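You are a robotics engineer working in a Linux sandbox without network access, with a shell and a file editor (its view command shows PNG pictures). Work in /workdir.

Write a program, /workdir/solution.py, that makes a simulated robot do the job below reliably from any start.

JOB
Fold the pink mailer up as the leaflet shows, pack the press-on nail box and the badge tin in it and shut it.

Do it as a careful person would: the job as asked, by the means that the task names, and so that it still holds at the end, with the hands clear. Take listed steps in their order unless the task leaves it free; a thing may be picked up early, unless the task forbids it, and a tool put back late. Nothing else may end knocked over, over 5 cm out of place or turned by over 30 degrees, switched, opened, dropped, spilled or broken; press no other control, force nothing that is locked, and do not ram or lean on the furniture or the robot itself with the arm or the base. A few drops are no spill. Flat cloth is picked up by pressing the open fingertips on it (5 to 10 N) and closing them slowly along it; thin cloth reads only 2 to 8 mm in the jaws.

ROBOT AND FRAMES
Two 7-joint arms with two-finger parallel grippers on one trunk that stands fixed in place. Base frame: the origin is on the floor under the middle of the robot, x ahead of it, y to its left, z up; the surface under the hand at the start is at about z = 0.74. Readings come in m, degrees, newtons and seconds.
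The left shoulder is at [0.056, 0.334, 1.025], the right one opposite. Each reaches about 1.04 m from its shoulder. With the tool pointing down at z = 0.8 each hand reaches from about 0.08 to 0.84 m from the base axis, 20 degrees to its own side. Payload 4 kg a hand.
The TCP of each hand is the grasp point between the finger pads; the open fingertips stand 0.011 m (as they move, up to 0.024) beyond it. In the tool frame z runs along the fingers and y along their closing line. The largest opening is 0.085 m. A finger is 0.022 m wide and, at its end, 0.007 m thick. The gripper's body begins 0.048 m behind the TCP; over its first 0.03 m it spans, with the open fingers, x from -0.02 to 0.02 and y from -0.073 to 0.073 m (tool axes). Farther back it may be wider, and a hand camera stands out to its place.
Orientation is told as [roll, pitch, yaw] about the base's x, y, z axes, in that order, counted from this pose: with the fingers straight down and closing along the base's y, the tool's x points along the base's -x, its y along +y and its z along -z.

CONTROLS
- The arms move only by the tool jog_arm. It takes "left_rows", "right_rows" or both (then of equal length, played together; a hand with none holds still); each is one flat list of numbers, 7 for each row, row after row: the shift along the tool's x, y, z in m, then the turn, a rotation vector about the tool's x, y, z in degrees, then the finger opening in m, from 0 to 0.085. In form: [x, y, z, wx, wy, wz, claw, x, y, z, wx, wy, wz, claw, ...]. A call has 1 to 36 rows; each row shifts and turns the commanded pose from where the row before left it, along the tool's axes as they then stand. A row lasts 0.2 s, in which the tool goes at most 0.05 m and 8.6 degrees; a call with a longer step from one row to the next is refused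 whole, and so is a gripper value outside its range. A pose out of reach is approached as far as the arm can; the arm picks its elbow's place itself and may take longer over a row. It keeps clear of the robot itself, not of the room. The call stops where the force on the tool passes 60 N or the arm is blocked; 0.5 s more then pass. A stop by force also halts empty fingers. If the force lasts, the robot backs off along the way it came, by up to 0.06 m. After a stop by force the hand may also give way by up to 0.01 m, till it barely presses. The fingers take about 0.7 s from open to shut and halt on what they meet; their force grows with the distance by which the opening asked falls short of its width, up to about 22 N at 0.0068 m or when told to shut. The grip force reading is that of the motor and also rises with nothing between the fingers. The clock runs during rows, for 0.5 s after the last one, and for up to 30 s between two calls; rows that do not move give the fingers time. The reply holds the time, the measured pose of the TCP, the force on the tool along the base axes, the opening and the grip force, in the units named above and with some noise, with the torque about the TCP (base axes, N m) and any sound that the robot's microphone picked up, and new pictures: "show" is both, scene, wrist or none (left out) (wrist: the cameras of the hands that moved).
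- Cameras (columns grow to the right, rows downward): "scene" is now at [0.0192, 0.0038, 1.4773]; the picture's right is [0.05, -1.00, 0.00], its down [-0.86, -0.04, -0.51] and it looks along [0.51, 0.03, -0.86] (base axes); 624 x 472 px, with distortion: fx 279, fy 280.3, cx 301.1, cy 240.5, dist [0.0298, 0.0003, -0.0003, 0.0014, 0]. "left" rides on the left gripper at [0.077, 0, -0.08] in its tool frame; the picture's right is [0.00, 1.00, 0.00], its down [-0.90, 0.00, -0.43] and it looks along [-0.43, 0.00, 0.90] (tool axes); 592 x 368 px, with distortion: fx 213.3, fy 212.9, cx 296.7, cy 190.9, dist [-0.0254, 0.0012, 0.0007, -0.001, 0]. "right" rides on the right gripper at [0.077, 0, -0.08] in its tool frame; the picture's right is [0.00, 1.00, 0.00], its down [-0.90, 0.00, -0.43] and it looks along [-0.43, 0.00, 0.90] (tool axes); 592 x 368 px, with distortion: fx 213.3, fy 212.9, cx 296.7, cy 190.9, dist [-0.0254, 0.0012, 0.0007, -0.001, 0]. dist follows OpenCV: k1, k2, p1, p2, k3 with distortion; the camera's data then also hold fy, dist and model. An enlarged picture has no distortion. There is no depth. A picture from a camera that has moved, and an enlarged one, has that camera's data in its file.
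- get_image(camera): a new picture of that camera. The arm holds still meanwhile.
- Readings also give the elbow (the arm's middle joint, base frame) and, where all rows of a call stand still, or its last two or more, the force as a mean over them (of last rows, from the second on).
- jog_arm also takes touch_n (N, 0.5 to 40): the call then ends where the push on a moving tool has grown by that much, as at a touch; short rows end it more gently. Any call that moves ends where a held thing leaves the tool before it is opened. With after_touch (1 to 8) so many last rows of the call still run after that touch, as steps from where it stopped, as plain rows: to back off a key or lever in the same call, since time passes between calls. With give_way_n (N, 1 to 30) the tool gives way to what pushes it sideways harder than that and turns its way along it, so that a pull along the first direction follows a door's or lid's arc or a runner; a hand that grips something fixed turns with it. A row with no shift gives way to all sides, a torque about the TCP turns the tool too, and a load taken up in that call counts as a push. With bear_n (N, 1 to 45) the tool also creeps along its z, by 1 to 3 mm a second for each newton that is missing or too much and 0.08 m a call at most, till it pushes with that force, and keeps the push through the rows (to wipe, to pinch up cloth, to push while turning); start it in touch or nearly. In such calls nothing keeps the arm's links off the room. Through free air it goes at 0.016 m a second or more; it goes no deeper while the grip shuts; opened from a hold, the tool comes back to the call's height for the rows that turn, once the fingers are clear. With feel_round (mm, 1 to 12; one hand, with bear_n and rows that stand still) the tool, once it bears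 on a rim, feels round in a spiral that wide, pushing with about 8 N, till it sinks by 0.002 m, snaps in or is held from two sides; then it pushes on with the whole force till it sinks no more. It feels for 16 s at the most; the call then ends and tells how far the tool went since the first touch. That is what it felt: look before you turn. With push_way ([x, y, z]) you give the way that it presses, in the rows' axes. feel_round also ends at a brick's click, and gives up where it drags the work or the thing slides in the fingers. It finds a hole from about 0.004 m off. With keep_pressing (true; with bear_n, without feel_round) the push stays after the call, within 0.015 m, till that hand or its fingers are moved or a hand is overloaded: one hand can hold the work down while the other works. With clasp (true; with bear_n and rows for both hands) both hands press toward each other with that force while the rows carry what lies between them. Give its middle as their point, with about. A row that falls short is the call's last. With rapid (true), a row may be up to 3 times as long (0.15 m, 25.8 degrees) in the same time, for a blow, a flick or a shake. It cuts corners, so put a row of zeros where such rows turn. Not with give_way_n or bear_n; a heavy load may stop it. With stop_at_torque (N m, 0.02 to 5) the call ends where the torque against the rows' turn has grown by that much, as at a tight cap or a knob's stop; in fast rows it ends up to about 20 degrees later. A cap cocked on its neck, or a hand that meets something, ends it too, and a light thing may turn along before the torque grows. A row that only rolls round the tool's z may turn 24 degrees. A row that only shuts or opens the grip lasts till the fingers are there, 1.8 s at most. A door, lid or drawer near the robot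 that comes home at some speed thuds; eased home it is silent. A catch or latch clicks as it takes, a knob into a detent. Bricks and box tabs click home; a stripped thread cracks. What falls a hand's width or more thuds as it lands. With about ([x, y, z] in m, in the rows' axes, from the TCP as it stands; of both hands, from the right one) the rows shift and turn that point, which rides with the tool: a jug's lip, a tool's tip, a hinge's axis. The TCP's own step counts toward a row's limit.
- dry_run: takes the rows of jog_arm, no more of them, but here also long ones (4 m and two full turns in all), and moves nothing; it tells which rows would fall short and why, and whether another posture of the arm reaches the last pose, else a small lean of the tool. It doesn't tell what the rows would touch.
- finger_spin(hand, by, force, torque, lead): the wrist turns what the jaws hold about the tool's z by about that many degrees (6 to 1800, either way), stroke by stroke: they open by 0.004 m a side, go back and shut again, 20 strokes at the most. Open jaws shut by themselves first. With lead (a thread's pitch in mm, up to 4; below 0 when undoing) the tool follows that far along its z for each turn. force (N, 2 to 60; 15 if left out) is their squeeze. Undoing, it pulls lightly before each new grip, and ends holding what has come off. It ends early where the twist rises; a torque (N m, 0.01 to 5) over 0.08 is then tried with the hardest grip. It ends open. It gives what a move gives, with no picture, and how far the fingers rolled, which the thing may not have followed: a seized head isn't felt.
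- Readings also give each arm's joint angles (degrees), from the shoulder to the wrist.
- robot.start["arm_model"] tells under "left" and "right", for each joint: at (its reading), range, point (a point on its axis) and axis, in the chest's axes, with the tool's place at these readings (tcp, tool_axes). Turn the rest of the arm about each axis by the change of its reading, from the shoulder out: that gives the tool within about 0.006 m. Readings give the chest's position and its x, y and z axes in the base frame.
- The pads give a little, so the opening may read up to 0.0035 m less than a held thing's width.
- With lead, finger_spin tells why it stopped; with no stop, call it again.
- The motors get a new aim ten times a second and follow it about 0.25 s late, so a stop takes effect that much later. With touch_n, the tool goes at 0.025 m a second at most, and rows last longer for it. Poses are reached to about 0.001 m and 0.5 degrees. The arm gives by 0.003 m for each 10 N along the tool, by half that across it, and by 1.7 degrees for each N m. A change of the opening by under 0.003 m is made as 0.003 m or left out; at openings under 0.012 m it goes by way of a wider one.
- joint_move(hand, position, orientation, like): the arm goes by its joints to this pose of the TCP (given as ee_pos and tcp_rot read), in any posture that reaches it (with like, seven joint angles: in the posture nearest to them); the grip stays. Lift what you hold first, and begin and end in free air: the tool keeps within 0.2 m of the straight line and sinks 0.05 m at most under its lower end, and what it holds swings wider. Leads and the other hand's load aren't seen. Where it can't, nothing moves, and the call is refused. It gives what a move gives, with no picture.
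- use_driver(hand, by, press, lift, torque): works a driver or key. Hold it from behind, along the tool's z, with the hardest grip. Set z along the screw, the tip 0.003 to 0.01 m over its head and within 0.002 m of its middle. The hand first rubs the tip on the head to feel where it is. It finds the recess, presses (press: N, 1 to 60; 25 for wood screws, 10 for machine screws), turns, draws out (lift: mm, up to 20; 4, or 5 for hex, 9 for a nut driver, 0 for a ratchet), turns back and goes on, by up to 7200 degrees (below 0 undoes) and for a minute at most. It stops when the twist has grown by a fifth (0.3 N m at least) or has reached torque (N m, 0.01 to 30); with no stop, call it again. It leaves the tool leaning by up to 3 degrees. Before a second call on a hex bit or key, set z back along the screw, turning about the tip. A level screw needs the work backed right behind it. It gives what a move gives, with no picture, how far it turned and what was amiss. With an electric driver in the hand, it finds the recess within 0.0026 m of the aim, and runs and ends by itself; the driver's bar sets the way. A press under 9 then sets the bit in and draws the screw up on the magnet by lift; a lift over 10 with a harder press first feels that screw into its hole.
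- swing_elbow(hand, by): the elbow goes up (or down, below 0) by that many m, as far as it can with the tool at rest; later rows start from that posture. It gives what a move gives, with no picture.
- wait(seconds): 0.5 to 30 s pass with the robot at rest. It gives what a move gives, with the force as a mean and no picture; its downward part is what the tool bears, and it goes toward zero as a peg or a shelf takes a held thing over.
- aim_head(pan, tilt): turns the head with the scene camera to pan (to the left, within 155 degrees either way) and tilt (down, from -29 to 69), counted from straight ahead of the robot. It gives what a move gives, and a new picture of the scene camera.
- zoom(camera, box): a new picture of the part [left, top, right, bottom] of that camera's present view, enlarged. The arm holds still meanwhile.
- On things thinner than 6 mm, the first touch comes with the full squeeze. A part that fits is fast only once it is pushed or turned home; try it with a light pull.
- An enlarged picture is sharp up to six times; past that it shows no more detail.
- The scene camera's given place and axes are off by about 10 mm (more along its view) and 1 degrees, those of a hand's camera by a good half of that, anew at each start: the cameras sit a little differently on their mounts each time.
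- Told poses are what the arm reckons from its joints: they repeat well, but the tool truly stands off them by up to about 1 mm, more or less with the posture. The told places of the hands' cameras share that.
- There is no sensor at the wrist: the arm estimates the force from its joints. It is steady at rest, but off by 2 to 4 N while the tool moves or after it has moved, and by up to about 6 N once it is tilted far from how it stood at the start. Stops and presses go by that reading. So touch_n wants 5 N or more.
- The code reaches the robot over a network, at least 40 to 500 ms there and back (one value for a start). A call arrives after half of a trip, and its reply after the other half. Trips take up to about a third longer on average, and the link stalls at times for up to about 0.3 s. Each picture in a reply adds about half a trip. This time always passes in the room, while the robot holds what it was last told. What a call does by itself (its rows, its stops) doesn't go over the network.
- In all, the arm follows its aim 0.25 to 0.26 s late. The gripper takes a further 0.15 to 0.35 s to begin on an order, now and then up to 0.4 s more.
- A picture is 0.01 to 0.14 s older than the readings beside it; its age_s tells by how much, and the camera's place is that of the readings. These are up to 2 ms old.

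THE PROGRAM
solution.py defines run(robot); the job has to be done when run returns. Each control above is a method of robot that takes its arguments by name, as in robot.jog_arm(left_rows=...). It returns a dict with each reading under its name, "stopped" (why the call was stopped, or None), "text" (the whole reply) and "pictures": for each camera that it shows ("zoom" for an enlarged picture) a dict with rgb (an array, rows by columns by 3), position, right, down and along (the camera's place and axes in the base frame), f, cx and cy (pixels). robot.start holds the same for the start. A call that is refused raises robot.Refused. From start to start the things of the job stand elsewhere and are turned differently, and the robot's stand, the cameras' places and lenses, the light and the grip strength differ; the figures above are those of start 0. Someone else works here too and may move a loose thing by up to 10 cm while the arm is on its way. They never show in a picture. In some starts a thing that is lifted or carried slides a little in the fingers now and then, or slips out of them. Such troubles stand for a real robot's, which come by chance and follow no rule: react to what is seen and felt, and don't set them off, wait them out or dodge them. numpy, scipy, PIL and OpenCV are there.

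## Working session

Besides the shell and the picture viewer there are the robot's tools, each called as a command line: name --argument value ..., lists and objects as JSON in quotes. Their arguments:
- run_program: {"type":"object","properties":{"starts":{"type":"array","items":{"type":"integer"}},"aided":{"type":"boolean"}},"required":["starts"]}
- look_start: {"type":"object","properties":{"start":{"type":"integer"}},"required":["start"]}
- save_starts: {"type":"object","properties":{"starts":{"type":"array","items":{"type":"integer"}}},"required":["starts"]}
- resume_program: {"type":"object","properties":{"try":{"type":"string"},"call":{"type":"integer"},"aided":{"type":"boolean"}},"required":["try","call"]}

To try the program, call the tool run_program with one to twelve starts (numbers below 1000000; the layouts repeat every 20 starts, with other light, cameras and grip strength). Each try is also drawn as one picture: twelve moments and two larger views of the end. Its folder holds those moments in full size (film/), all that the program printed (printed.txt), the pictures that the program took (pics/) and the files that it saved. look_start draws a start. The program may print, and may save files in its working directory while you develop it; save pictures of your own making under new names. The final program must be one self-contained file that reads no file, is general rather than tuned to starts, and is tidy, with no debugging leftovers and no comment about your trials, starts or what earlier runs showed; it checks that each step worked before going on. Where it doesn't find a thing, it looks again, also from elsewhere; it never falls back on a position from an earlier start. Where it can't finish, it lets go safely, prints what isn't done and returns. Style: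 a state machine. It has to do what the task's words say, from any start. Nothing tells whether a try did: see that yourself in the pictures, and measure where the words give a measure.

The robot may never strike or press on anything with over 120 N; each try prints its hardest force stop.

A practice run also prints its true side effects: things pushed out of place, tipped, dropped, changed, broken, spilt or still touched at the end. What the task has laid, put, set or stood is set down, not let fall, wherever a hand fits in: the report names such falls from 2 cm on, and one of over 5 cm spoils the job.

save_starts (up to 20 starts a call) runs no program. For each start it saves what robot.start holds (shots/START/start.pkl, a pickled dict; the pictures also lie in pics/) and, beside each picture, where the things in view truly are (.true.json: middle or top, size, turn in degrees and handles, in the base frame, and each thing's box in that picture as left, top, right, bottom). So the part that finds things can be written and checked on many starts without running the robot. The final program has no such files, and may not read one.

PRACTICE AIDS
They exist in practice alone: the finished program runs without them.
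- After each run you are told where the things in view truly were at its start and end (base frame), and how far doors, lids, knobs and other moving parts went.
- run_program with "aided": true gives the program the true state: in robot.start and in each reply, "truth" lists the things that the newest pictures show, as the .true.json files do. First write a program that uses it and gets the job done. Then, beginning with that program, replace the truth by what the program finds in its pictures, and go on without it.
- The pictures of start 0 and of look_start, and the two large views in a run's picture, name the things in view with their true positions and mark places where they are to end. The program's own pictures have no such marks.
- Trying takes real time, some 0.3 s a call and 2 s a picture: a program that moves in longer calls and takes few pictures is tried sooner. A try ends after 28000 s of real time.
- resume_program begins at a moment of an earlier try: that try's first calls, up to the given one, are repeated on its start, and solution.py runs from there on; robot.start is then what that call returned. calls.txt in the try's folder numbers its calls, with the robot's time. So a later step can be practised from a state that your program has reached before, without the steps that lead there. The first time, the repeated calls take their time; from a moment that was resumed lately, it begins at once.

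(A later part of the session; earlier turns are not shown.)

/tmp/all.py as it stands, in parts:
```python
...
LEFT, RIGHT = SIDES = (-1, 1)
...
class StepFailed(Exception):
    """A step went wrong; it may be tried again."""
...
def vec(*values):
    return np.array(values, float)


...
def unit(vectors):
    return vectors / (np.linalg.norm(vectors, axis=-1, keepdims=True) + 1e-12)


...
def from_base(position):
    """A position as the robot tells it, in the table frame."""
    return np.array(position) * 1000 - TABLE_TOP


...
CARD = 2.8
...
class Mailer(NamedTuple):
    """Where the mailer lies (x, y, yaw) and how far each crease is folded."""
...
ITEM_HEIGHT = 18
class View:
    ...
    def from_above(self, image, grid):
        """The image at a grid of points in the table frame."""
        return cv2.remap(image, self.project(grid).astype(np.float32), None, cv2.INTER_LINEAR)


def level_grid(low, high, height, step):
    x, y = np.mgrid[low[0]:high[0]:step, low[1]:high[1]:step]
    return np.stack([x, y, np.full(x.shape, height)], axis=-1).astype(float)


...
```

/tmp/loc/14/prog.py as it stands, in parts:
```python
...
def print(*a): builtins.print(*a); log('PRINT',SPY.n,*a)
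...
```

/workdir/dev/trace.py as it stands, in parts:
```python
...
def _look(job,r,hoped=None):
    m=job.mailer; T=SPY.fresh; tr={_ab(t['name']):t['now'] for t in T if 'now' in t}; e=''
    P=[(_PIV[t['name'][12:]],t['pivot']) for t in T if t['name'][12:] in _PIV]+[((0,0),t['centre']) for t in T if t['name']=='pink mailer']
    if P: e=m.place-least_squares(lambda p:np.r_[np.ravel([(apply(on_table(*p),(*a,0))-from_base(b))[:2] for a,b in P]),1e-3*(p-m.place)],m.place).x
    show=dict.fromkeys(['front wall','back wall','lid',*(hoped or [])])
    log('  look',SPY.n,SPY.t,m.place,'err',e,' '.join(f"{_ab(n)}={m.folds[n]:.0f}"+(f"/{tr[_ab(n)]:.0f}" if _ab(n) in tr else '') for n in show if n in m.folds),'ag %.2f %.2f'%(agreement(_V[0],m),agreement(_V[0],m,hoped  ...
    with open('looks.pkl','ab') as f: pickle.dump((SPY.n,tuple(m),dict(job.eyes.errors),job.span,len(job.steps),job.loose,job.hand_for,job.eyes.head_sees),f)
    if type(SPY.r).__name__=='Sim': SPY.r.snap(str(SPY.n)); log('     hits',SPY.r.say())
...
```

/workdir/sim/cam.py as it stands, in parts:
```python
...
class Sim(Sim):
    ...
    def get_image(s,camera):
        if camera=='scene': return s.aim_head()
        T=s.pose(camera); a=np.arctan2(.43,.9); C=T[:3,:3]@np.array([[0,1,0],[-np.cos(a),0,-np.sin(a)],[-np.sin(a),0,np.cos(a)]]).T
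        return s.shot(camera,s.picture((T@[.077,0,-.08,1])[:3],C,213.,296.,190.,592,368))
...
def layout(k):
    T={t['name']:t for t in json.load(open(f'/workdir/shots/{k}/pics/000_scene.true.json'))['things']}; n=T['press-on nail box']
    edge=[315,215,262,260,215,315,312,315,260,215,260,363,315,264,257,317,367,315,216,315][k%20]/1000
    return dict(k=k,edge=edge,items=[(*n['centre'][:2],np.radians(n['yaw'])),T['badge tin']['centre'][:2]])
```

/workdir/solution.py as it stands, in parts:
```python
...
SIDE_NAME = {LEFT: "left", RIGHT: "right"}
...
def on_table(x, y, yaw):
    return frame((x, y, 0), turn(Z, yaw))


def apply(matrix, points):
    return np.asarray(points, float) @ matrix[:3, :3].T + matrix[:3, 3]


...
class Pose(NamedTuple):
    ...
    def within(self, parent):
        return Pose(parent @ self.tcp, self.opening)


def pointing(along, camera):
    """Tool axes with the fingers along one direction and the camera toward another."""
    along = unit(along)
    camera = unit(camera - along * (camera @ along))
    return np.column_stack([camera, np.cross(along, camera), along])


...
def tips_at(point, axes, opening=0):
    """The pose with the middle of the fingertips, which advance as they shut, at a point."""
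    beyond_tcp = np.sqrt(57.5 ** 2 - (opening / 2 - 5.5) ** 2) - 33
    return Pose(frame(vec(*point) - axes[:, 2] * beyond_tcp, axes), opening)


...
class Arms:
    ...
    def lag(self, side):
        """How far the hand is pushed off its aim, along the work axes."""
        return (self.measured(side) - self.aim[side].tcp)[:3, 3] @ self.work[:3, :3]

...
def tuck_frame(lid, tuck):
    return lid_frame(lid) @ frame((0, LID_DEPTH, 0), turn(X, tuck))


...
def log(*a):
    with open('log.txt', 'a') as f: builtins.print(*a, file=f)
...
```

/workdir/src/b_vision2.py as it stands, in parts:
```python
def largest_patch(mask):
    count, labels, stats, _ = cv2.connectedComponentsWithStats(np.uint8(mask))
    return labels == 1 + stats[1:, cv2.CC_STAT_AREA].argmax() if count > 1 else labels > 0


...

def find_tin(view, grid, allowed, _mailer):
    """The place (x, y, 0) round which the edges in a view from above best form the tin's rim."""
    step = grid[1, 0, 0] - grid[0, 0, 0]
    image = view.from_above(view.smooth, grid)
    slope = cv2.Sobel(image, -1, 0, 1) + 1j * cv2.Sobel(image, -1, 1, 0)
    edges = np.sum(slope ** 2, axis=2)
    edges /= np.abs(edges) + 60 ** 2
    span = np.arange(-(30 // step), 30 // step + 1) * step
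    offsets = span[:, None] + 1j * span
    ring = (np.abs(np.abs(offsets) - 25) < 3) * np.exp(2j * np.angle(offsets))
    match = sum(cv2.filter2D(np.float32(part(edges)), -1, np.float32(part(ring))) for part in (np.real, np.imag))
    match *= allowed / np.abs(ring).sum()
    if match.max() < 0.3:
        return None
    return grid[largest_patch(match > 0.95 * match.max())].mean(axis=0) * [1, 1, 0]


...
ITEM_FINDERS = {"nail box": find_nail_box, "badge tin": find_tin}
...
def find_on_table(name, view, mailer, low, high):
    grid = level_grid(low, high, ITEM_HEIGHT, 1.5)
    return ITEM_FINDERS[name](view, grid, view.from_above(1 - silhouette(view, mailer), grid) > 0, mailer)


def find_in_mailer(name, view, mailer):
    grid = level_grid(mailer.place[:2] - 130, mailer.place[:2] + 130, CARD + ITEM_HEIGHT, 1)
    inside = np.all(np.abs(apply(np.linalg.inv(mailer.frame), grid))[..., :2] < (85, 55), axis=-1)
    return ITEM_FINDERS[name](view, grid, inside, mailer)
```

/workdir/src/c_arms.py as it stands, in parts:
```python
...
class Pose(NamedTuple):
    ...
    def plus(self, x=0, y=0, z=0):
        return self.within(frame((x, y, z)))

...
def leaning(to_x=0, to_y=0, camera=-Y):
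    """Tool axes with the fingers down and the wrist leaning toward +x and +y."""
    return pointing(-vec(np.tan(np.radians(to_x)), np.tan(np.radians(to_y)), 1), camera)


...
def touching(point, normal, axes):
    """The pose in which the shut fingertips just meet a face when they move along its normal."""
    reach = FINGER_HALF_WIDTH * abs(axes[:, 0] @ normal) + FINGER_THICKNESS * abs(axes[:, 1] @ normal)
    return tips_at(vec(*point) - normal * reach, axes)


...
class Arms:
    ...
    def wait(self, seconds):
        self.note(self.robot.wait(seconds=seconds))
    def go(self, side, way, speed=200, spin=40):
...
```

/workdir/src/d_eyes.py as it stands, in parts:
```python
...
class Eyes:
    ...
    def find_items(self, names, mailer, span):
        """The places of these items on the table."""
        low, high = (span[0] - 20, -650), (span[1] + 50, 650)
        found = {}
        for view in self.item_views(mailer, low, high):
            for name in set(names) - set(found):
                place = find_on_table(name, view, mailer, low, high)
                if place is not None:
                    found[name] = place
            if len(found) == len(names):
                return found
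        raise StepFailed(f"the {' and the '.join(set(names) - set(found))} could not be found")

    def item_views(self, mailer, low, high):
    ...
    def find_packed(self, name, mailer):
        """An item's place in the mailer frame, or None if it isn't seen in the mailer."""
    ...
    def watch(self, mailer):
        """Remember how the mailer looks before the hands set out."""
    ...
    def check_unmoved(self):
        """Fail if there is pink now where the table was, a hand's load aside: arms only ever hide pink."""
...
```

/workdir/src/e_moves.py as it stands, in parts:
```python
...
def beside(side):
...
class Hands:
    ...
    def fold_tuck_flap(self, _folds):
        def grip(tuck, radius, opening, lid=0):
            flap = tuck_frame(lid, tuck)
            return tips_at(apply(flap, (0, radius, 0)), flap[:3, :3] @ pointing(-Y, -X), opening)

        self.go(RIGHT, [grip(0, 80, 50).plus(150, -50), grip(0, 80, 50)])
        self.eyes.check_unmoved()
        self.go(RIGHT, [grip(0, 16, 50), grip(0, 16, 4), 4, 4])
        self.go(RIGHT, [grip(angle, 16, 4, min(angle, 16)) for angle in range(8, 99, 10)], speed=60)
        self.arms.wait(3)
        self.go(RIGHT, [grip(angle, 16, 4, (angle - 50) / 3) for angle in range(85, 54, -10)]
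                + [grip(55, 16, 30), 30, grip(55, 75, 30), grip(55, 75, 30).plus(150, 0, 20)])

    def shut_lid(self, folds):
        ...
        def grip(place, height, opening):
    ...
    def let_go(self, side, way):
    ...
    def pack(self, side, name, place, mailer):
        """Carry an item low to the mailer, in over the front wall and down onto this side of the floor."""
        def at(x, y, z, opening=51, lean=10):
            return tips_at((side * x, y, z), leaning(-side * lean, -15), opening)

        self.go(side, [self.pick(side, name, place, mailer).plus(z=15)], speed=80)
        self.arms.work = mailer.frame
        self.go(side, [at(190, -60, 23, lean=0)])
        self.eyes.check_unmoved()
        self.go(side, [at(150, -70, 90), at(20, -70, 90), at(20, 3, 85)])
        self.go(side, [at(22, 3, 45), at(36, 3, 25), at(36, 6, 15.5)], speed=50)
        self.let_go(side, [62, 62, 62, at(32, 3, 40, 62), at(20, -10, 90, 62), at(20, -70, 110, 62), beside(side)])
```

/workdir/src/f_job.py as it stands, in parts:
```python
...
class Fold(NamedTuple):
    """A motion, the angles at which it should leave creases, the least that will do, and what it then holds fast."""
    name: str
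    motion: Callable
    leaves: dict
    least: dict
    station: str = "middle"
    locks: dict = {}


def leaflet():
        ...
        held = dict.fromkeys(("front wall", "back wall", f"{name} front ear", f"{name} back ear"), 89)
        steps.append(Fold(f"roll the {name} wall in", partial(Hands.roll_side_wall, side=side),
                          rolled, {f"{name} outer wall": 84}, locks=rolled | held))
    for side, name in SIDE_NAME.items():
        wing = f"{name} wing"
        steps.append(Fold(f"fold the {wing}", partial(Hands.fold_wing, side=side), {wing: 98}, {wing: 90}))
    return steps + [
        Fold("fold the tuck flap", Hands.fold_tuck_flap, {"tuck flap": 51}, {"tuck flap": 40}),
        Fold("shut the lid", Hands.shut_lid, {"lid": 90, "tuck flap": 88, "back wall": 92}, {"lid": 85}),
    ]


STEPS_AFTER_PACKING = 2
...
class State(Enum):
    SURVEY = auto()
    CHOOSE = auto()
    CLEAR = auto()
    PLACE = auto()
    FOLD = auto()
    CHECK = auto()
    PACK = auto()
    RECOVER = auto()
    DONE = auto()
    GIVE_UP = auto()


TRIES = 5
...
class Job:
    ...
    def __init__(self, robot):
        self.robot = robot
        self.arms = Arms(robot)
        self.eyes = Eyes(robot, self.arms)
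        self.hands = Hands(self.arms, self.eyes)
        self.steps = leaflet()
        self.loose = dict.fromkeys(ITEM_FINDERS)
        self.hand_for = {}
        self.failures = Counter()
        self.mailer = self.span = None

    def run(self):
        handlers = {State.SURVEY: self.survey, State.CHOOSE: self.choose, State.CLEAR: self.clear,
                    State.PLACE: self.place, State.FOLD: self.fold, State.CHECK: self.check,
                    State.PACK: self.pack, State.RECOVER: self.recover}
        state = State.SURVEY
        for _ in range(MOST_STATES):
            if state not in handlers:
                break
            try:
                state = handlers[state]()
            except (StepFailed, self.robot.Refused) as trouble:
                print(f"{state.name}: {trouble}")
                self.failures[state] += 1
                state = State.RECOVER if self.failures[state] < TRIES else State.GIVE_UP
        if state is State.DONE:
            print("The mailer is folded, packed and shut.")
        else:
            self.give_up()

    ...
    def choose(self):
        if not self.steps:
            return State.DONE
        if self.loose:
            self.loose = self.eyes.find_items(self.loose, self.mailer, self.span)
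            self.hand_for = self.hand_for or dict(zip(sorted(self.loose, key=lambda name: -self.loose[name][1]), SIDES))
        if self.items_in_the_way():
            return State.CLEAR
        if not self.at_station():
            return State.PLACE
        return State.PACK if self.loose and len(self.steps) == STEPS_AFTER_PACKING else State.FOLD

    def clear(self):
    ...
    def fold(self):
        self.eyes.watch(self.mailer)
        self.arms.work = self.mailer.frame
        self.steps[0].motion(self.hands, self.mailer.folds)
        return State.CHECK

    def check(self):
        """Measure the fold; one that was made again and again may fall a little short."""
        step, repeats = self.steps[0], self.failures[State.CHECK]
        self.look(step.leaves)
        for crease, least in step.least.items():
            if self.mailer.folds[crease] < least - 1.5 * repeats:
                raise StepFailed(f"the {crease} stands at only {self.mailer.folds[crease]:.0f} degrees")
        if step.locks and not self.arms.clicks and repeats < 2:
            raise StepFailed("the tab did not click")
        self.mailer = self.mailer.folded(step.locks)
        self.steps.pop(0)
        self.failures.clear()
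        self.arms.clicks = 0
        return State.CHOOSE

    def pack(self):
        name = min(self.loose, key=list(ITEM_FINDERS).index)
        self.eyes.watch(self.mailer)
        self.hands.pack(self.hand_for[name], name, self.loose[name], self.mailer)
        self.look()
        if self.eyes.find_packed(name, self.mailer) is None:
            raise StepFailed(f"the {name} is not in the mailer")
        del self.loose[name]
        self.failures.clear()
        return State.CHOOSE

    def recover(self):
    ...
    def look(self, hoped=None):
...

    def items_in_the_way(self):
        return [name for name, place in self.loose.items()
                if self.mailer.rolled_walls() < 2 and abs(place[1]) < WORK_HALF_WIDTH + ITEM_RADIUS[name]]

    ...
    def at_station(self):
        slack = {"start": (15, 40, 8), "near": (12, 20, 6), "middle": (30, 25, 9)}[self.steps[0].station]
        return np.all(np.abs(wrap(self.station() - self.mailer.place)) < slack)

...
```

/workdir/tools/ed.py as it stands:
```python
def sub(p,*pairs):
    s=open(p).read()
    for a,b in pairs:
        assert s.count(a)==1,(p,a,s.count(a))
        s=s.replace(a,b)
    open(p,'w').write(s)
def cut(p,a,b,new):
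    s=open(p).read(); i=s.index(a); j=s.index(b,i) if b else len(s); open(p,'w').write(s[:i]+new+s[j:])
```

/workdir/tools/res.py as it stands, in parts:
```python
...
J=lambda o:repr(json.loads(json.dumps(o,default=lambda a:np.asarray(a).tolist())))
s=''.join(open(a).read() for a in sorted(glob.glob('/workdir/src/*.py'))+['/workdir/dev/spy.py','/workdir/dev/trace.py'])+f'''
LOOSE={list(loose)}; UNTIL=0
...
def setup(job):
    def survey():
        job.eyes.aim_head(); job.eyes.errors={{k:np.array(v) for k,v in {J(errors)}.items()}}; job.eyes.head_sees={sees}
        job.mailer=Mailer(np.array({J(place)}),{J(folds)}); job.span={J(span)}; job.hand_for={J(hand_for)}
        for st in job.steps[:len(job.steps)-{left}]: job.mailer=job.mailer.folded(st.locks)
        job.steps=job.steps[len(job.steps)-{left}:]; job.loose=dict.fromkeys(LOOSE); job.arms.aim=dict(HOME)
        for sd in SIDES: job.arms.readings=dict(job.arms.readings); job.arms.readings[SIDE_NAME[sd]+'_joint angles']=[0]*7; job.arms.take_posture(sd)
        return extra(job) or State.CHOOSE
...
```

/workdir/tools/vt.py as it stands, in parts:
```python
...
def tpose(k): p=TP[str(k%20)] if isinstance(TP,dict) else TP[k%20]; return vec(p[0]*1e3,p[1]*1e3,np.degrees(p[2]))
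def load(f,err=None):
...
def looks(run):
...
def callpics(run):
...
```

View /workdir/pics/m.png

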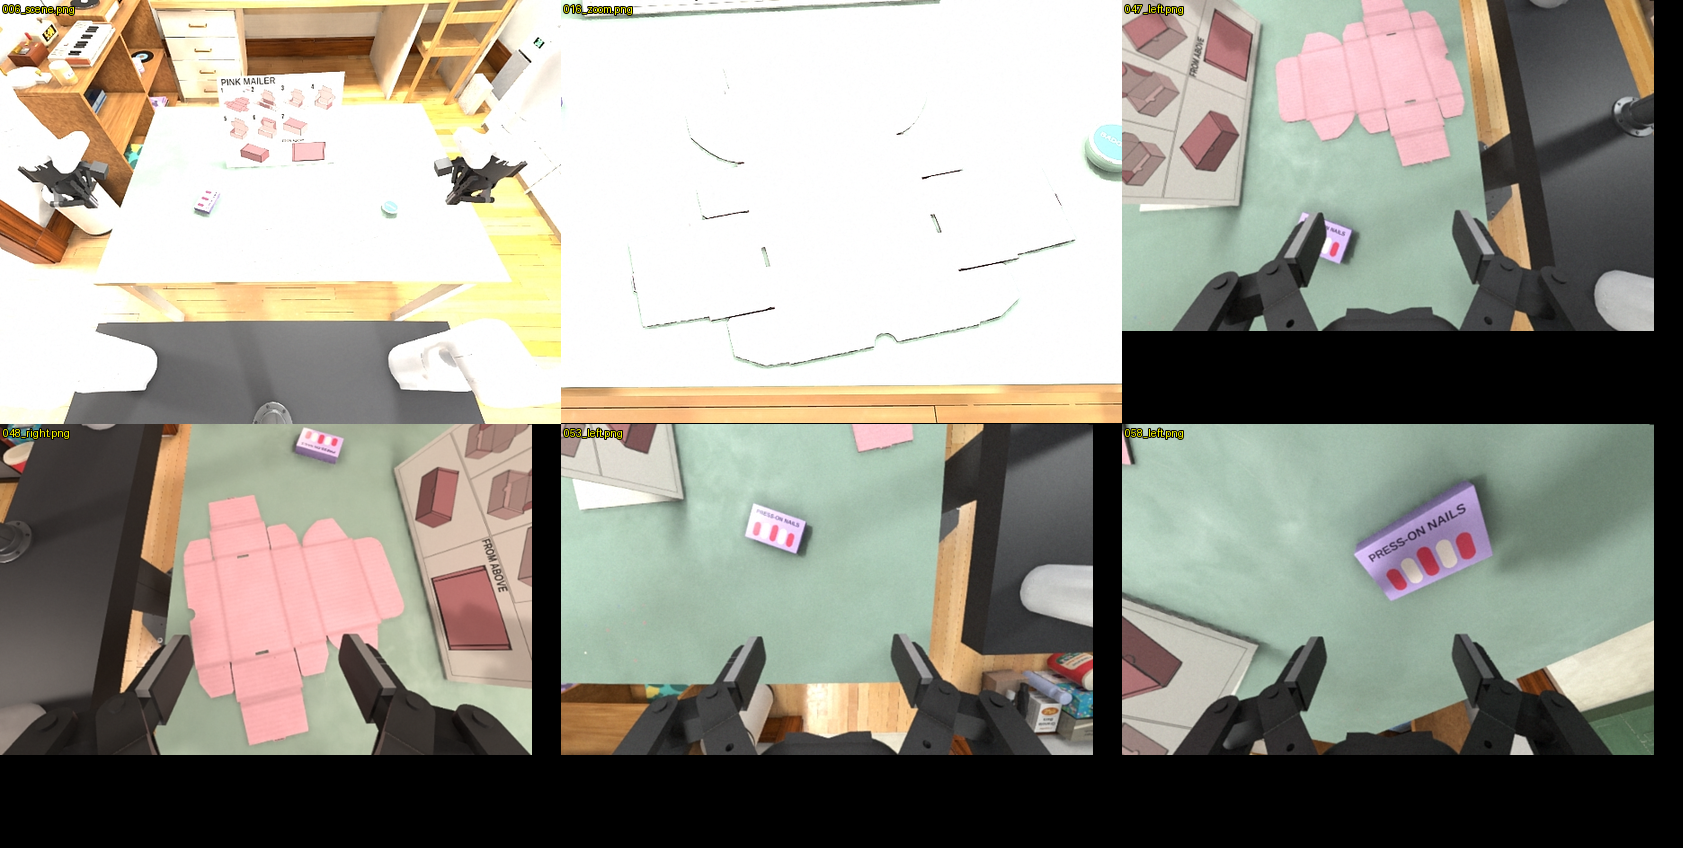

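```bash
cd /workdir; ls shots/3 shots/3/pics; python - <<'E'
exec(open('tools/vt.py').read())
def score(view,grid):
    step = grid[1, 0, 0] - grid[0, 0, 0]
    image = view.from_above(view.smooth, grid)
    slope = cv2.Sobel(image, -1, 0, 1) + 1j * cv2.Sobel(image, -1, 1, 0)
    edges = np.sum(slope ** 2, axis=2); edges /= np.abs(edges) + 60 ** 2
    span = np.arange(-(30 // step), 30 // step + 1) * step
    offsets = span[:, None] + 1j * span
    ring = (np.abs(np.abs(offsets) - 25) < 3) * np.exp(2j * np.angle(offsets))
    match = sum(cv2.filter2D(np.float32(part(edges)), -1, np.float32(part(ring))) for part in (np.real, np.imag))/np.abs(ring).sum()
    table = view.smooth[view.pink <= np.percentile(view.pink, 15)].mean(axis=0) + 1
    warmth = np.sqrt(1.06 * table[0] / table[2])
    k=int(24/step)|1
    r,g,b=np.moveaxis(cv2.blur(image,(k,k))*[1/warmth,1,warmth],-1,0)
    return match,r,g,b
rows=[]
def one(tag,v,c):
    grid=level_grid((250,-650),(800,650),18,1.5); m,r,g,b=score(v,grid); bl=(np.minimum(g,b)-r)/(g+10)
    near=np.linalg.norm(grid[...,:2]-c[:2],axis=-1)<30 if c is not None else np.zeros(m.shape,bool)
    i=np.unravel_index((m*near).argmax(),m.shape); far=np.linalg.norm(grid[...,:2]-c[:2],axis=-1)>70 if c is not None else ~near
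    rows.append((tag,v.camera,m[i] if c is not None else np.nan,bl[i] if c is not None else np.nan,(b[i]-g[i])/(g[i]+10),(m*far).max(),(m*far*(bl>.1)*(b>.93*g)).max(),r[i],g[i],b[i]))
for k in range(40):
    for f in glob.glob(f'shots/{k}/pics/*.png'):
        T=json.load(open(f[:-4]+'.true.json')); T=T if isinstance(T,list) else T.get('things',T)
        t=[t for t in T if t['name']=='badge tin']; one(str(k),load(f),from_base(t[0]['centre']) if t else None)
for cam in('scene','hand'):
    R=[r for r in rows if (r[1]=='scene')==(cam=='scene')]; A=np.array([r[2:7] for r in R])
    print(cam,len(R)); 
    for j,n in enumerate(('true match','blue','b-g','false','false blue')): print('  ',n,np.round(np.nanpercentile(A[:,j] if j>2 else A[~np.isnan(A[:,0]),j],[0,5,10,25,50,90,100]),2).tolist())
    for r in R:
        if r[2]>0.3 and (r[3]<.16 or r[4]<-.03): print('   ',r[:2],np.round(r[2:],2).tolist())
E
```

```text
shots/3:
pics
start.pkl

shots/3/pics:
000_left.json
000_left.png
000_left.true.json
000_right.json
000_right.png
000_right.true.json
000_scene.json
000_scene.png
000_scene.true.json
scene 40
   true match [0.39, 0.53, 0.64, 0.66, 0.71, 0.76, 0.82]
   blue [0.16, 0.19, 0.22, 0.28, 0.32, 0.39, 0.44]
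   b-g [-0.04, -0.03, -0.02, -0.01, 0.01, 0.09, 0.22]
   false [0.32, 0.39, 0.42, 0.44, 0.45, 0.49, 0.51]
   false blue [0.0, -0.0, 0.0, 0.0, 0.24, 0.32, 0.42]
    ('3', 'scene') [0.54, 0.16, -0.01, 0.44, 0.29, 209.69, 253.02, 251.32]
    ('14', 'scene') [0.75, 0.37, -0.04, 0.49, 0.0, 105.66, 185.48, 177.72]
hand 80
   true match [0.0, 0.0, 0.11, 0.18, 0.78, 0.92, 0.94]
   blue [0.0, 0.0, 0.0, 0.08, 0.32, 0.39, 0.4]
   b-g [-0.09, -0.04, -0.03, -0.03, -0.02, 0.0, 0.04]
   false [0.4, 0.43, 0.45, 0.46, 0.47, 0.5, 0.52]
   false blue [0.0, 0.0, 0.0, 0.0, 0.0, 0.0, 0.13]
    ('0', 'right') [0.82, 0.36, -0.04, 0.49, 0.0, 106.34, 184.21, 176.37]
    ('2', 'left') [0.63, 0.4, -0.03, 0.52, 0.0, 99.17, 181.7, 175.15]
    ('6', 'right') [0.86, 0.09, 0.04, 0.47, 0.0, 230.33, 253.05, 263.23]
    ('14', 'right') [0.88, 0.36, -0.03, 0.47, 0.0, 111.3, 188.9, 182.83]
    ('23', 'left') [0.64, 0.4, -0.03, 0.49, -0.0, 101.61, 185.58, 179.1]
    ('23', 'right') [0.94, 0.37, -0.03, 0.46, 0.0, 115.03, 199.16, 192.54]
    ('28', 'right') [0.91, 0.3, -0.03, 0.46, 0.0, 133.5, 202.97, 196.36]
    ('33', 'left') [0.69, 0.35, -0.03, 0.47, -0.0, 120.34, 201.75, 194.5]
    ('35', 'right') [0.92, 0.39, -0.03, 0.46, 0.0, 91.02, 164.37, 158.68]
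    ('37', 'right') [0.84, 0.33, -0.03, 0.44, 0.0, 123.82, 199.25, 192.1]
    ('38', 'left') [0.69, 0.39, -0.03, 0.49, -0.0, 111.97, 201.43, 194.17]
    ('38', 'right') [0.93, 0.35, -0.04, 0.45, 0.0, 114.44, 196.03, 187.45]
    ('39', 'left') [0.64, 0.38, -0.05, 0.48, -0.0, 97.81, 177.82, 168.78]
    ('39', 'right') [0.85, 0.31, -0.04, 0.46, 0.0, 126.31, 199.15, 191.7]
```

```bash
cd /workdir; python - <<'E'
exec(open('tools/ed.py').read())
sub('src/b_vision2.py',
('''def find_tin(view, grid, allowed, _mailer):
    """The place (x, y, 0) round which the edges in a view from above best form the tin's rim."""
''','''def true_colours(view, grid):
    """Red, green and blue at a grid of points, with the colour cast that the table shows taken out."""
    table = view.smooth[view.pink <= np.percentile(view.pink, 15)].mean(axis=0) + 1
    warmth = np.sqrt(1.06 * table[0] / table[2])
    return np.moveaxis(view.from_above(view.smooth, grid) * [1 / warmth, 1, warmth], -1, 0)


def find_tin(view, grid, allowed, _mailer):
    """The light blue place (x, y, 0) round which the edges in a view from above best form the tin's rim."""
'''),
('''    match *= allowed / np.abs(ring).sum()
    if match.max() < 0.3:
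        return None
    return grid[largest_patch(match > 0.95 * match.max())].mean(axis=0) * [1, 1, 0]
''','''    red, green, blue = (cv2.blur(colour, (len(span) // 2,) * 2) for colour in true_colours(view, grid))
    blueness = np.minimum((np.minimum(green, blue) - red) / (green + 10), 0.25)
    match = allowed * (match / np.abs(ring).sum() + blueness)
    global MATCH; MATCH=(match,grid)
    if match.max() < 0.62:
        return None
    return grid[largest_patch(match > 0.96 * match.max())].mean(axis=0) * [1, 1, 0]
'''),
('''    table = view.smooth[view.pink <= np.percentile(view.pink, 15)].mean(axis=0) + 1
    warmth = np.sqrt(1.06 * table[0] / table[2])
    red, green, blue = np.moveaxis(view.from_above(view.smooth, grid) * [1 / warmth, 1, warmth], -1, 0)
''','''    red, green, blue = true_colours(view, grid)
'''))
E
cat > /tmp/t7.py <<'E'
exec(open('tools/vt.py').read())
from collections import defaultdict
rows=defaultdict(list)
def one(kind,tag,p,c):
    m,grid=MATCH; d=np.linalg.norm(grid[...,:2]-c[:2],axis=-1)
    rows[kind].append(((m*(d<30)).max(),(m*(d>60)).max(),np.linalg.norm(p[:2]-c[:2]) if p is not None else np.nan,tag))
far=Mailer(vec(0,3000,0),{})
for k in range(40):
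    T=json.load(open(f'shots/{k}/pics/000_scene.true.json')); T=T if isinstance(T,list) else T.get('things',T); t=[t for t in T if t['name']=='badge tin']
    for f in glob.glob(f'shots/{k}/pics/*.png') if t else []:
        v=load(f); one('start '+v.camera[0].replace('l','h').replace('r','h'),k,find_on_table('badge tin',v,Mailer(tpose(k),{}),(250,-650),(800,650)),from_base(t[0]['centre']))
for run in [r[5:] for r in glob.glob('runs/03[34]_*')]:
    L=looks(run); C=callpics(run); c=None
    for n,(f,T) in C.items():
        Lk=[l for l in L if l[0]<=n]
        if not Lk: continue
        l=Lk[-1]; m=Mailer(*l[1]); v=load(f,l[2])
        if 'badge tin' in T: c=from_base(T['badge tin']['centre'])
        if c is None or c[2]>20: continue
        if n==l[0] and l[4]<=3 and v.camera=='scene' and m.folds.get('lid',0)<30: one('in mailer',(run,n),find_in_mailer('badge tin',v,m),c)
        elif n==l[0]+1 and v.camera=='scene' and len(l[5])==2 and l[4]>2 and n%3==0: one('table',(run,n),find_on_table('badge tin',v,m,(l[3][0]-20,-650),(l[3][1]+50,650)),c)
        elif v.camera!='scene': one('hand',(run,n),find_on_table('badge tin',v,m,(l[3][0]-20,-650),(l[3][1]+50,650)),c)
for k,R in rows.items():
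    A=np.array([r[:3] for r in R]); print(k,len(R)); print('   true',np.round(np.sort(A[:,0])[np.sort(A[:,0])>.35][:14],2).tolist(),'\n   false',np.round(np.sort(A[:,1])[-8:],2).tolist(),R[A[:,1].argmax()][3],'err',np.nanpercentile(A[:,2],[50,90,100]))
E
python /tmp/t7.py
```

```text
start s 40
   true [0.64, 0.66, 0.69, 0.85, 0.89, 0.9, 0.9, 0.91, 0.91, 0.91, 0.91, 0.92, 0.92, 0.92] 
   false [0.5, 0.51, 0.51, 0.53, 0.54, 0.54, 0.56, 0.6] 24 err [14.5 25.  36.1]
start h 80
   true [0.59, 0.67, 0.78, 0.79, 0.81, 0.83, 0.86, 0.87, 0.88, 0.89, 0.89, 0.9, 0.92, 0.94] 
   false [0.38, 0.38, 0.38, 0.38, 0.39, 0.41, 0.42, 0.42] 17 err [ 6.9 15.2 30.7]
table 60
   true [1.05, 1.05, 1.05, 1.05, 1.05, 1.05, 1.05, 1.05, 1.05, 1.06, 1.06, 1.06, 1.06, 1.07] 
   false [0.39, 0.4, 0.4, 0.4, 0.41, 0.42, 0.42, 0.43] ('034_start5', 171) err [3.9 6.5 6.6]
hand 63
   true [0.35, 0.41, 1.17, 1.18, 1.18, 1.18, 1.18, 1.18, 1.19, 1.19, 1.19, 1.19] 
   false [0.45, 0.46, 0.46, 0.48, 0.48, 0.49, 0.51, 0.55] ('033_start9', 366) err [1.4 5.9 5.9]
in mailer 50
   true [0.83, 0.86, 0.87, 0.88, 0.92, 0.92, 0.94, 0.94, 0.96, 0.96, 0.97, 0.98, 0.98, 0.98] 
   false [0.0, 0.0, 0.0, 0.0, 0.0, 0.0, 0.0, 0.0] ('033_start9', 361) err [1.1 2.  2.4]
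```

```bash
cd /workdir; python - <<'E'
exec(open('tools/ed.py').read())
sub('src/b_vision2.py',("    global MATCH; MATCH=(match,grid)\n",""),("match.max() < 0.62","match.max() < 0.65"))
sub('src/e_moves.py',
('''        self.go(RIGHT, [grip(angle, 16, 4, min(angle, 16)) for angle in range(8, 99, 10)], speed=60)
        self.arms.wait(3)
        self.go(RIGHT, [grip(angle, 16, 4, (angle - 50) / 3) for angle in range(85, 54, -10)]
                + [grip(55, 16, 30), 30, grip(55, 75, 30), grip(55, 75, 30).plus(150, 0, 20)])
''','''        self.go(RIGHT, [grip(angle, 16, 4, min(angle, 13)) for angle in range(9, 90, 10)], speed=60)
        self.arms.wait(8)
        self.go(RIGHT, [grip(angle, 16, 4, (angle - 48) / 3) for angle in range(82, 51, -10)], speed=60)
        self.go(RIGHT, [grip(52, 16, 30), 30, 30, grip(52, 75, 30), grip(52, 75, 30).plus(150, 0, 20)])
'''),
('''        self.let_go(side, [62, 62, 62, at(32, 3, 40, 62), at(20, -10, 90, 62), at(20, -70, 110, 62), beside(side)])
''','''        self.let_go(side, [62, 62, 62, at(32, 3, 40, 62), at(20, -10, 90, 62), at(20, -70, 110, 62), beside(side)])

    def nudge(self, side, place, mailer):
        """Slide an item that lies askew in the mailer to its spot, under the fingertips."""
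        def fingers(spot, height):
            return touching((spot[0] - side * 8, spot[1], CARD + ITEM_HEIGHT + height), -Z, leaning(-side * 5, -24))

        shift = vec(side * 36, 7) - place[:2]
        goal = place[:2] + shift + 4 * unit(shift)
        way_in = [beside(side), fingers((side * 20, -80), 85), fingers((side * 20, -25), 55)]
        self.arms.work = mailer.frame
        self.go(side, way_in[:1])
        self.eyes.check_unmoved()
        self.go(side, way_in[1:] + [fingers(place, 8)])
        self.go(side, [fingers(place, -3), fingers(goal, -3), fingers(goal, 8)], speed=25)
        self.go(side, way_in[::-1])
'''))
sub('src/f_job.py',
('''    locks: dict = {}
''','''    locks: dict = {}
    leeway: float = 1.5
'''),
('''{"lid": 90, "tuck flap": 88, "back wall": 92}, {"lid": 85}),''','''{"lid": 90, "tuck flap": 88, "back wall": 92}, {"lid": 86}, leeway=0),'''),
('''    PACK = auto()
''','''    PACK = auto()
    NUDGE = auto()
'''),
('''        self.loose = dict.fromkeys(ITEM_FINDERS)
        self.hand_for = {}
''','''        self.loose = dict.fromkeys(ITEM_FINDERS)
        self.packed, self.handled, self.hand_for = {}, set(), {}
        self.nudges = 0
'''),
('''State.PACK: self.pack, State.RECOVER''','''State.PACK: self.pack, State.NUDGE: self.nudge, State.RECOVER'''),
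('''        if self.loose:
            self.loose = self.eyes.find_items(self.loose, self.mailer, self.span)
            self.hand_for = self.hand_for or dict(zip(sorted(self.loose, key=lambda name: -self.loose[name][1]), SIDES))
        if self.items_in_the_way():
            return State.CLEAR
        if not self.at_station():
            return State.PLACE
        return State.PACK if self.loose and len(self.steps) == STEPS_AFTER_PACKING else State.FOLD
''','''        if self.mailer.folds.get("lid", 0) < 20:
            self.find_items()
        if self.items_in_the_way():
            return State.CLEAR
        if not self.at_station():
            return State.PLACE
        if self.items_askew():
            return State.NUDGE
        return State.PACK if self.loose and len(self.steps) <= STEPS_AFTER_PACKING else State.FOLD
'''),
("least - 1.5 * repeats","least - step.leeway * repeats"),
('''        self.eyes.watch(self.mailer)
        self.hands.pack(self.hand_for[name], name, self.loose[name], self.mailer)
''','''        self.handled.add(name)
        self.eyes.watch(self.mailer)
        self.hands.pack(self.hand_for[name], name, self.loose[name], self.mailer)
'''),
('''        del self.loose[name]
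        self.failures.clear()
        return State.CHOOSE
''','''        self.failures.clear()
        return State.CHOOSE

    def nudge(self):
        name = self.items_askew()[0]
        self.nudges += 1
        self.eyes.watch(self.mailer)
        self.hands.nudge(self.hand_for[name], self.packed[name], self.mailer)
        self.look()
        return State.CHOOSE
'''),
('''    def items_in_the_way(self):
''','''    def find_items(self):
        seen = {name: self.eyes.find_packed(name, self.mailer) for name in self.handled}
        self.packed = {name: place for name, place in seen.items() if place is not None}
        self.loose = self.eyes.find_items(set(ITEM_FINDERS) - set(self.packed), self.mailer, self.span)
        self.hand_for = self.hand_for or dict(zip(sorted(self.loose, key=lambda name: -self.loose[name][1]), SIDES))

    def items_askew(self):
        """Packed items that lie where a flap of the lid, or the other item, has to go."""
        def askew(name, x, y):
            return x > 44 or (y < 3 or x < 30 if name == "nail box" else y < -14)

        within_reach = self.mailer.folds.get("lid", 0) < 20 and self.nudges < TRIES
        return [name for name, place in self.packed.items()
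                if within_reach and askew(name, self.hand_for[name] * place[0], place[1])]

    def items_in_the_way(self):
'''),
('''        slack = {"start"''','''        if self.mailer.folds.get("tuck flap", 0) > 15:
            return True
        slack = {"start"'''))
sub('src/d_eyes.py',
('''        found = {}
        for view in self.item_views(mailer, low, high):
            for name in set(names) - set(found):
                place = find_on_table(name, view, mailer, low, high)
                if place is not None:
                    found[name] = place
            if len(found) == len(names):
                return found
        raise StepFailed(f"the {' and the '.join(set(names) - set(found))} could not be found")
''','''        views, found = self.item_views(mailer, low, high), {}
        while missing := names - set(found):
            view = next(views, None)
            if view is None:
                raise StepFailed(f"the {' and the '.join(missing)} could not be found")
            places = {name: find_on_table(name, view, mailer, low, high) for name in missing}
            found |= {name: place for name, place in places.items() if place is not None}
        return found
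'''))
sub('tools/res.py',("job.loose=dict.fromkeys(LOOSE);","job.loose=dict.fromkeys(LOOSE); job.handled=set(ITEM_FINDERS)-set(LOOSE);"))
E
grep -n "packed\|tuck\|PACK" runs/034_start*/log.txt | cut -c1-170 | grep -v PRINT | head -40; grep -B2 -m1 "FOLD fold the tuck" runs/034_start5/log.txt
```

```text
runs/034_start1/log.txt:39:289 PACK [array([ 469.4, -340.4,    0. ]), array([487.3, 328.8,  79.8])]
runs/034_start1/log.txt:41:  packed nail box [-36.1   4.7  89.4] [array([-36.7,   5.4,  12. ])]
runs/034_start1/log.txt:42:306 PACK [array([ 469.4, -340.4,    0. ])]
runs/034_start1/log.txt:44:  packed badge tin [35.5  4.8 89.3] [array([35.3,  5.5, 12. ])]
runs/034_start1/log.txt:45:322 FOLD fold the tuck flap
runs/034_start1/log.txt:50:334 FOLD fold the tuck flap
runs/034_start1/log.txt:55:346 FOLD fold the tuck flap
runs/034_start1/log.txt:60:358 FOLD fold the tuck flap
runs/034_start1/log.txt:65:370 FOLD fold the tuck flap
runs/034_start16/log.txt:50:359 PACK [array([ 609. , -292.7,    0. ]), array([618.4, 365.3, 149.9])]
runs/034_start16/log.txt:52:  packed nail box [ -37.7    5.6 -269.5] [array([-37.7,   3.9,  12. ])]
runs/034_start16/log.txt:53:376 PACK [array([ 609.2, -292.6,    0. ])]
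runs/034_start16/log.txt:55:  packed badge tin [  35.4    6.9 -269.4] [array([36.3,  7.6, 12. ])]
runs/034_start16/log.txt:56:392 FOLD fold the tuck flap
runs/034_start16/log.txt:62:406 FOLD fold the tuck flap
runs/034_start16/log.txt:67:418 FOLD fold the tuck flap
runs/034_start16/log.txt:72:430 FOLD fold the tuck flap
runs/034_start2/log.txt:41:303 PACK [array([ 498.8, -317.6,    0. ]), array([494.1, 341.7,   4.6])]
runs/034_start2/log.txt:43:  packed nail box [-35.8   4.9 269. ] [array([-36.4,   2.8,  12. ])]
runs/034_start2/log.txt:44:320 PACK [array([ 498.8, -317.4,    0. ])]
runs/034_start2/log.txt:48:336 PACK [array([ 497.8, -318.5,    0. ])]
runs/034_start2/log.txt:50:  packed badge tin [37.4  6.  90.8] [array([37.5,  5.8, 12. ])]
runs/034_start2/log.txt:51:352 FOLD fold the tuck flap
runs/034_start2/log.txt:56:364 FOLD fold the tuck flap
runs/034_start2/log.txt:61:376 FOLD fold the tuck flap
runs/034_start2/log.txt:66:388 FOLD fold the tuck flap
runs/034_start2/log.txt:71:400 FOLD fold the tuck flap
runs/034_start5/log.txt:45:321 PACK [array([ 534.5, -314.3,    0. ]), array([604.5, 387.1,   5.6])]
runs/034_start5/log.txt:47:  packed nail box [-36.1   4.6  90.3] [array([-36.3,   2.2,  12. ])]
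runs/034_start5/log.txt:48:338 PACK [array([ 534.5, -314.3,    0. ])]
runs/034_start5/log.txt:50:  packed badge tin [34.5  7.6 88.8] [array([34.9,  5.9, 12. ])]
runs/034_start5/log.txt:51:354 FOLD fold the tuck flap
runs/034_start5/log.txt:56:366 FOLD fold the tuck flap
runs/034_start5/log.txt:61:378 FOLD fold the tuck flap
runs/034_start5/log.txt:66:390 FOLD fold the tuck flap
runs/034_start5/log.txt:73:410 FOLD fold the tuck flap
  look 353 701.0 [438.4   0.7 -88.8] err [2.4 0.1 0.6] FW=89 BW=89 L=0 ag 0.87 0.87 lag[ 0.7  0.1 -0.9] o53.6
  packed badge tin [34.5  7.6 88.8] [array([34.9,  5.9, 12. ])]
354 FOLD fold the tuck flap
```

```bash
cd /workdir; python - <<'E'
exec(open('tools/ed.py').read())
sub('src/f_job.py',('        if self.mailer.folds.get("lid", 0) < 20:\n','        if self.loose or self.lid_is_up():\n'),
('''        within_reach = self.mailer.folds.get("lid", 0) < 20 and self.nudges < TRIES
        return [name for name, place in self.packed.items()
                if within_reach and askew(name, self.hand_for[name] * place[0], place[1])]
''','''        return [name for name, place in self.packed.items() if askew(name, self.hand_for[name] * place[0], place[1])]

    def lid_is_up(self):
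        return self.mailer.folds["lid"] < 20
'''),("        if self.items_askew():\n","        if self.items_askew() and self.lid_is_up() and self.nudges < TRIES:\n"),("y < 3 or","y < 2.5 or"))
sub('dev/trace.py',("'ag %.2f %.2f'","'ag %.2f %.2f'"))
E
cat > /tmp/x3.py <<'E'
def extra(job):
    H=job.hands; A=job.arms
    def grip(tuck, radius, opening, lid=0):
        flap = tuck_frame(lid, tuck); return tips_at(apply(flap, (0, radius, 0)), flap[:3, :3] @ pointing(-Y, -X), opening)
    def dry(way):
        last=A.aim[RIGHT]; flat=[]
        for p in way:
            p=p.within(A.work); st=np.linalg.inv(last.tcp)@p.tcp; last=p
            flat+=[*(st[:3,3]/1000).tolist(),*Rotation.from_matrix(st[:3,:3]).as_rotvec(degrees=True).tolist(),.01]
        return SPY.dry_run(right_rows=flat)['text']
    for p in((445,0,-90),(415,0,-90),(475,0,-90),(505,0,-90),(415,25,-81),(415,25,-99),(415,-25,-81),(415,-25,-99),(445,25,-99)):
        A.work=on_table(*p); t=dry([grip(0,80,50).plus(150,-50),grip(0,16,50)]+[grip(a-13,16,4,13) for a in (30,60,*range(80,132,2))])
        m=re.search(r'[Rr]ows? (\d+)',t); log(p,80+2*(int(m[1])-5) if m else None,t[:150] if p[0]==445 else '')
    job.choose(); job.fold(); job.check(); job.choose()
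    def fingers(side,spot, height): return touching((spot[0] - side * 8, spot[1], CARD + ITEM_HEIGHT + height), -Z, leaning(-side * 5, -24))
    for name,d in(('nail box',(-5,-14)),('badge tin',(18,-12))):
        s=job.hand_for[name]; p=job.packed[name][:2]; A.work=job.mailer.frame
        w=[beside(s), fingers(s,(s * 20, -80), 85), fingers(s,(s * 20, -25), 55)]
        H.go(s,w+[fingers(s,p,8)]); H.go(s,[fingers(s,p,-3)],speed=25); log('F',A.readings[SIDE_NAME[s]+'_contact_force'],A.lag(s)); SPY.get_image(camera=SIDE_NAME[-s])
        H.go(s,[fingers(s,p+d,-3),fingers(s,p+d,8)],speed=25); H.go(s,w[::-1]); job.look(); job.choose()
E
python tools/res.py 034_start5 353 2 /tmp/x3.py; sed -i "s/^LOOSE=.*; UNTIL=0/LOOSE=[]; UNTIL=0/" solution.py
```

```text
look 353 left 2 resume from 352
```

resume_program --try "034_start5" --call 352 --aided true

```text
start 5: the program ran to its end; ended at 833 s after 77 calls; force stops 0; side effects: none; picture: runs/040_start5/film.png
truly, at the start (base frame, m): pink mailer middle [0.51, 0.091, 0.741], turned -51.0 degrees; press-on nail box middle [0.605, 0.385, 0.749], turned -176.0 degrees; pink mailer inside top [0.514, 0.094, 0.743], turned -51.0 degrees; badge tin middle [0.529, -0.21, 0.749], turned -109.0 degrees; pink mailer right front ear middle [0.52, -0.046, 0.741], turned to -0.0 degrees (shut 90.0, open 0.0); pink mailer right wall top middle [0.608, -0.029, 0.741], turned to -0.0 degrees (shut 90.0, open 0.0); pink mailer right inner wall middle [0.628, -0.053, 0.741], turned to -0.0 degrees (shut 90.0, open 0.0); pink mailer right outer wall middle [0.588, -0.004, 0.741], turned to -0.0 degrees (shut 90.0, open 0.0); pink mailer front wall middle [0.448, 0.04, 0.741], turned to 0.0 degrees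 (shut 90.0, open 0.0); pink mailer right back ear middle [0.643, 0.054, 0.741], turned to 0.0 degrees (shut 90.0, open 0.0); pink mailer left inner wall middle [0.393, 0.236, 0.741], turned to -0.0 degrees (shut 90.0, open 0.0); pink mailer left back ear middle [0.501, 0.228, 0.741], turned to 0.0 degrees (shut 90.0, open 0.0); pink mailer left wall top middle [0.413, 0.211, 0.741], turned to -0.0 degrees (shut 90.0, open 0.0); pink mailer left outer wall middle [0.433, 0.186, 0.741], turned to -0.0 degrees (shut 90.0, open 0.0); pink mailer left lid wing middle [0.569, 0.272, 0.741], turned to 0.0 degrees (shut 90.0, open 0.0); pink mailer back wall middle [0.573, 0.142, 0.741], turned to -0.0 degrees (shut 90.0, open 0.0)
truly, at the end (base frame, m): pink mailer middle [0.435, 0.002, 0.741], turned -84.0 degrees; pink mailer left wall top middle [0.427, 0.092, 0.8], turned to 80.1 degrees (shut 90.0, open 0.0); pink mailer right wall top middle [0.444, -0.088, 0.8], turned to 81.2 degrees (shut 90.0, open 0.0); pink mailer left outer wall middle [0.426, 0.095, 0.771], turned to 89.6 degrees (shut 90.0, open 0.0); pink mailer right front ear middle [0.415, -0.091, 0.769], turned to 89.4 degrees (shut 90.0, open 0.0); pink mailer left front ear middle [0.397, 0.089, 0.769], turned to 89.4 degrees (shut 90.0, open 0.0); pink mailer left inner wall middle [0.427, 0.088, 0.772], turned to 99.1 degrees (shut 90.0, open 0.0); pink mailer right outer wall middle [0.444, -0.091, 0.771], turned to 89.6 degrees (shut 90.0, open 0.0); pink mailer left lid wing middle [0.429, 0.081, 0.776], turned to 97.3 degrees (shut 90.0, open 0.0); pink mailer right inner wall middle [0.444, -0.084, 0.772], turned to 98.0 degrees (shut 90.0, open 0.0); pink mailer right lid wing middle [0.444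, -0.076, 0.776], turned to 100.0 degrees (shut 90.0, open 0.0)
truly, parts that move: pink mailer right front ear turns from 90 (shut) to 0 (open) degrees: -0 at the start, -31.2 to 151.3 on the way, 89.4 at the end; pink mailer right wall top turns from 90 (shut) to 0 (open) degrees: -0 at the start, -0.2 to 99.1 on the way, 81.2 at the end; pink mailer right inner wall turns from 90 (shut) to 0 (open) degrees: -0 at the start, -0 to 109.3 on the way, 98 at the end; pink mailer right outer wall turns from 90 (shut) to 0 (open) degrees: -0 at the start, -0 to 90.6 on the way, 89.6 at the end; pink mailer front wall turns from 90 (shut) to 0 (open) degrees: 0 at the start, 0 to 147.7 on the way, 89.2 at the end; pink mailer right back ear turns from 90 (shut) to 0 (open) degrees: 0 at the start, -17.7 to 156.5 on the way, 89.5 at the end; pink mailer left inner wall turns from 90 (shut) to 0 (open) degrees: -0 at the start, -0 to 109.4 on the way, 99.1 at the end; pink mailer left back ear turns from 90 (shut) to 0 (open) degrees: 0 at the start, -17.7 to 157.7 on the way, 89.5 at the end
The mailer is folded, packed and shut.
```

```bash
cd /workdir; cat runs/040_start5/log.txt | cut -c1-240; cat runs/040_start5/printed.txt | tail -5
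```

```text
(445, 0, -90) 112 right hand would fall short: row 21, 22, 23, 24, 25, 26, 27, 28, 29, 30 (row 21: the arm would meet the robot's body; short by 0.002 m and 4.0 degrees
(415, 0, -90) 112 
(475, 0, -90) 114 
(505, 0, -90) None 
(415, 25, -81) 112 
(415, 25, -99) 114 
(415, -25, -81) 112 
(415, -25, -99) 112 
(445, 25, -99) 114 right hand would fall short: row 22, 23, 24, 25, 26, 27, 28, 29, 30 (row 22: the arm would meet the robot's body; short by 0.003 m and 4.0 degrees; no
  packed nail box [-38.    5.   91.2] [array([-38.2,   2.4,  12. ])]
  packed badge tin [34.5  7.6 88.8] [array([34.9,  5.9, 12. ])]
14 FOLD fold the tuck flap
  look 25 743.7 [451.4  -1.6 -88.3] err [2.4 0.1 0.5] FW=89 BW=89 L=9 TF=44 ag 0.90 0.91 o0.0 o0.0
  packed nail box [-51.5   9.6 184. ] [array([-38.6,  -0.3,  12. ])]
  packed badge tin [34.1  4.5 88.3] [array([34.5,  2.6, 12. ])]
27 NUDGE 
F [-1.4, 0.5, 3.0] [ 0.1 -0.   1.5]
  look 34 760.0 [441.3   2.1 -84.4] err [2.3 0.1 0.7] FW=89 BW=89 L=8 ag 0.88 0.88 lag[ 0.1 -0.   1.5]
  packed nail box [-38.5   4.9  90.9] [array([-39.1,  -0.5,  12. ])]
  packed badge tin [34.1  4.2 84.4] [array([34.5,  2.3, 12. ])]
36 FOLD shut the lid
F [0.6, -0.5, 6.7] [0.  0.3 2.4]
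  look 43 776.4 [441.1   2.2 -84.4] err [2.1 0.2 0.7] FW=89 BW=89 L=8 ag 0.88 0.88 lag[0.  0.3 2.4]
  packed nail box [-38.4   4.8  90.6] [array([-39. ,  -0.3,  12. ])]
  packed badge tin [52.4 -6.7 84.4] [array([51.6, -9.2, 12. ])]
45 NUDGE 
  packed nail box [-38.3   4.9  90.8] [array([-39. ,  -0.3,  12. ])]
  packed badge tin [52.2 -7.  84.4] [array([51.6, -9.2, 12. ])]
47 NUDGE 
  look 55 793.8 [441.2   2.2 -84.4] err [2.2 0.2 0.7] FW=89 BW=89 L=8 ag 0.88 0.88
  packed nail box [-38.4   4.8  90.6] [array([-39.1,  -0.4,  12. ])]
  packed badge tin [32.3  8.6 84.4] [array([33. ,  6.6, 12. ])]
57 FOLD shut the lid
  look 77 833.1 [437.5   2.2 -83.9] err [2.5 0.2 0.6] FW=89 BW=93 L=90 TF=86 ag 0.87 0.94
PRINT 77 The mailer is folded, packed and shut.
The mailer is folded, packed and shut.
```

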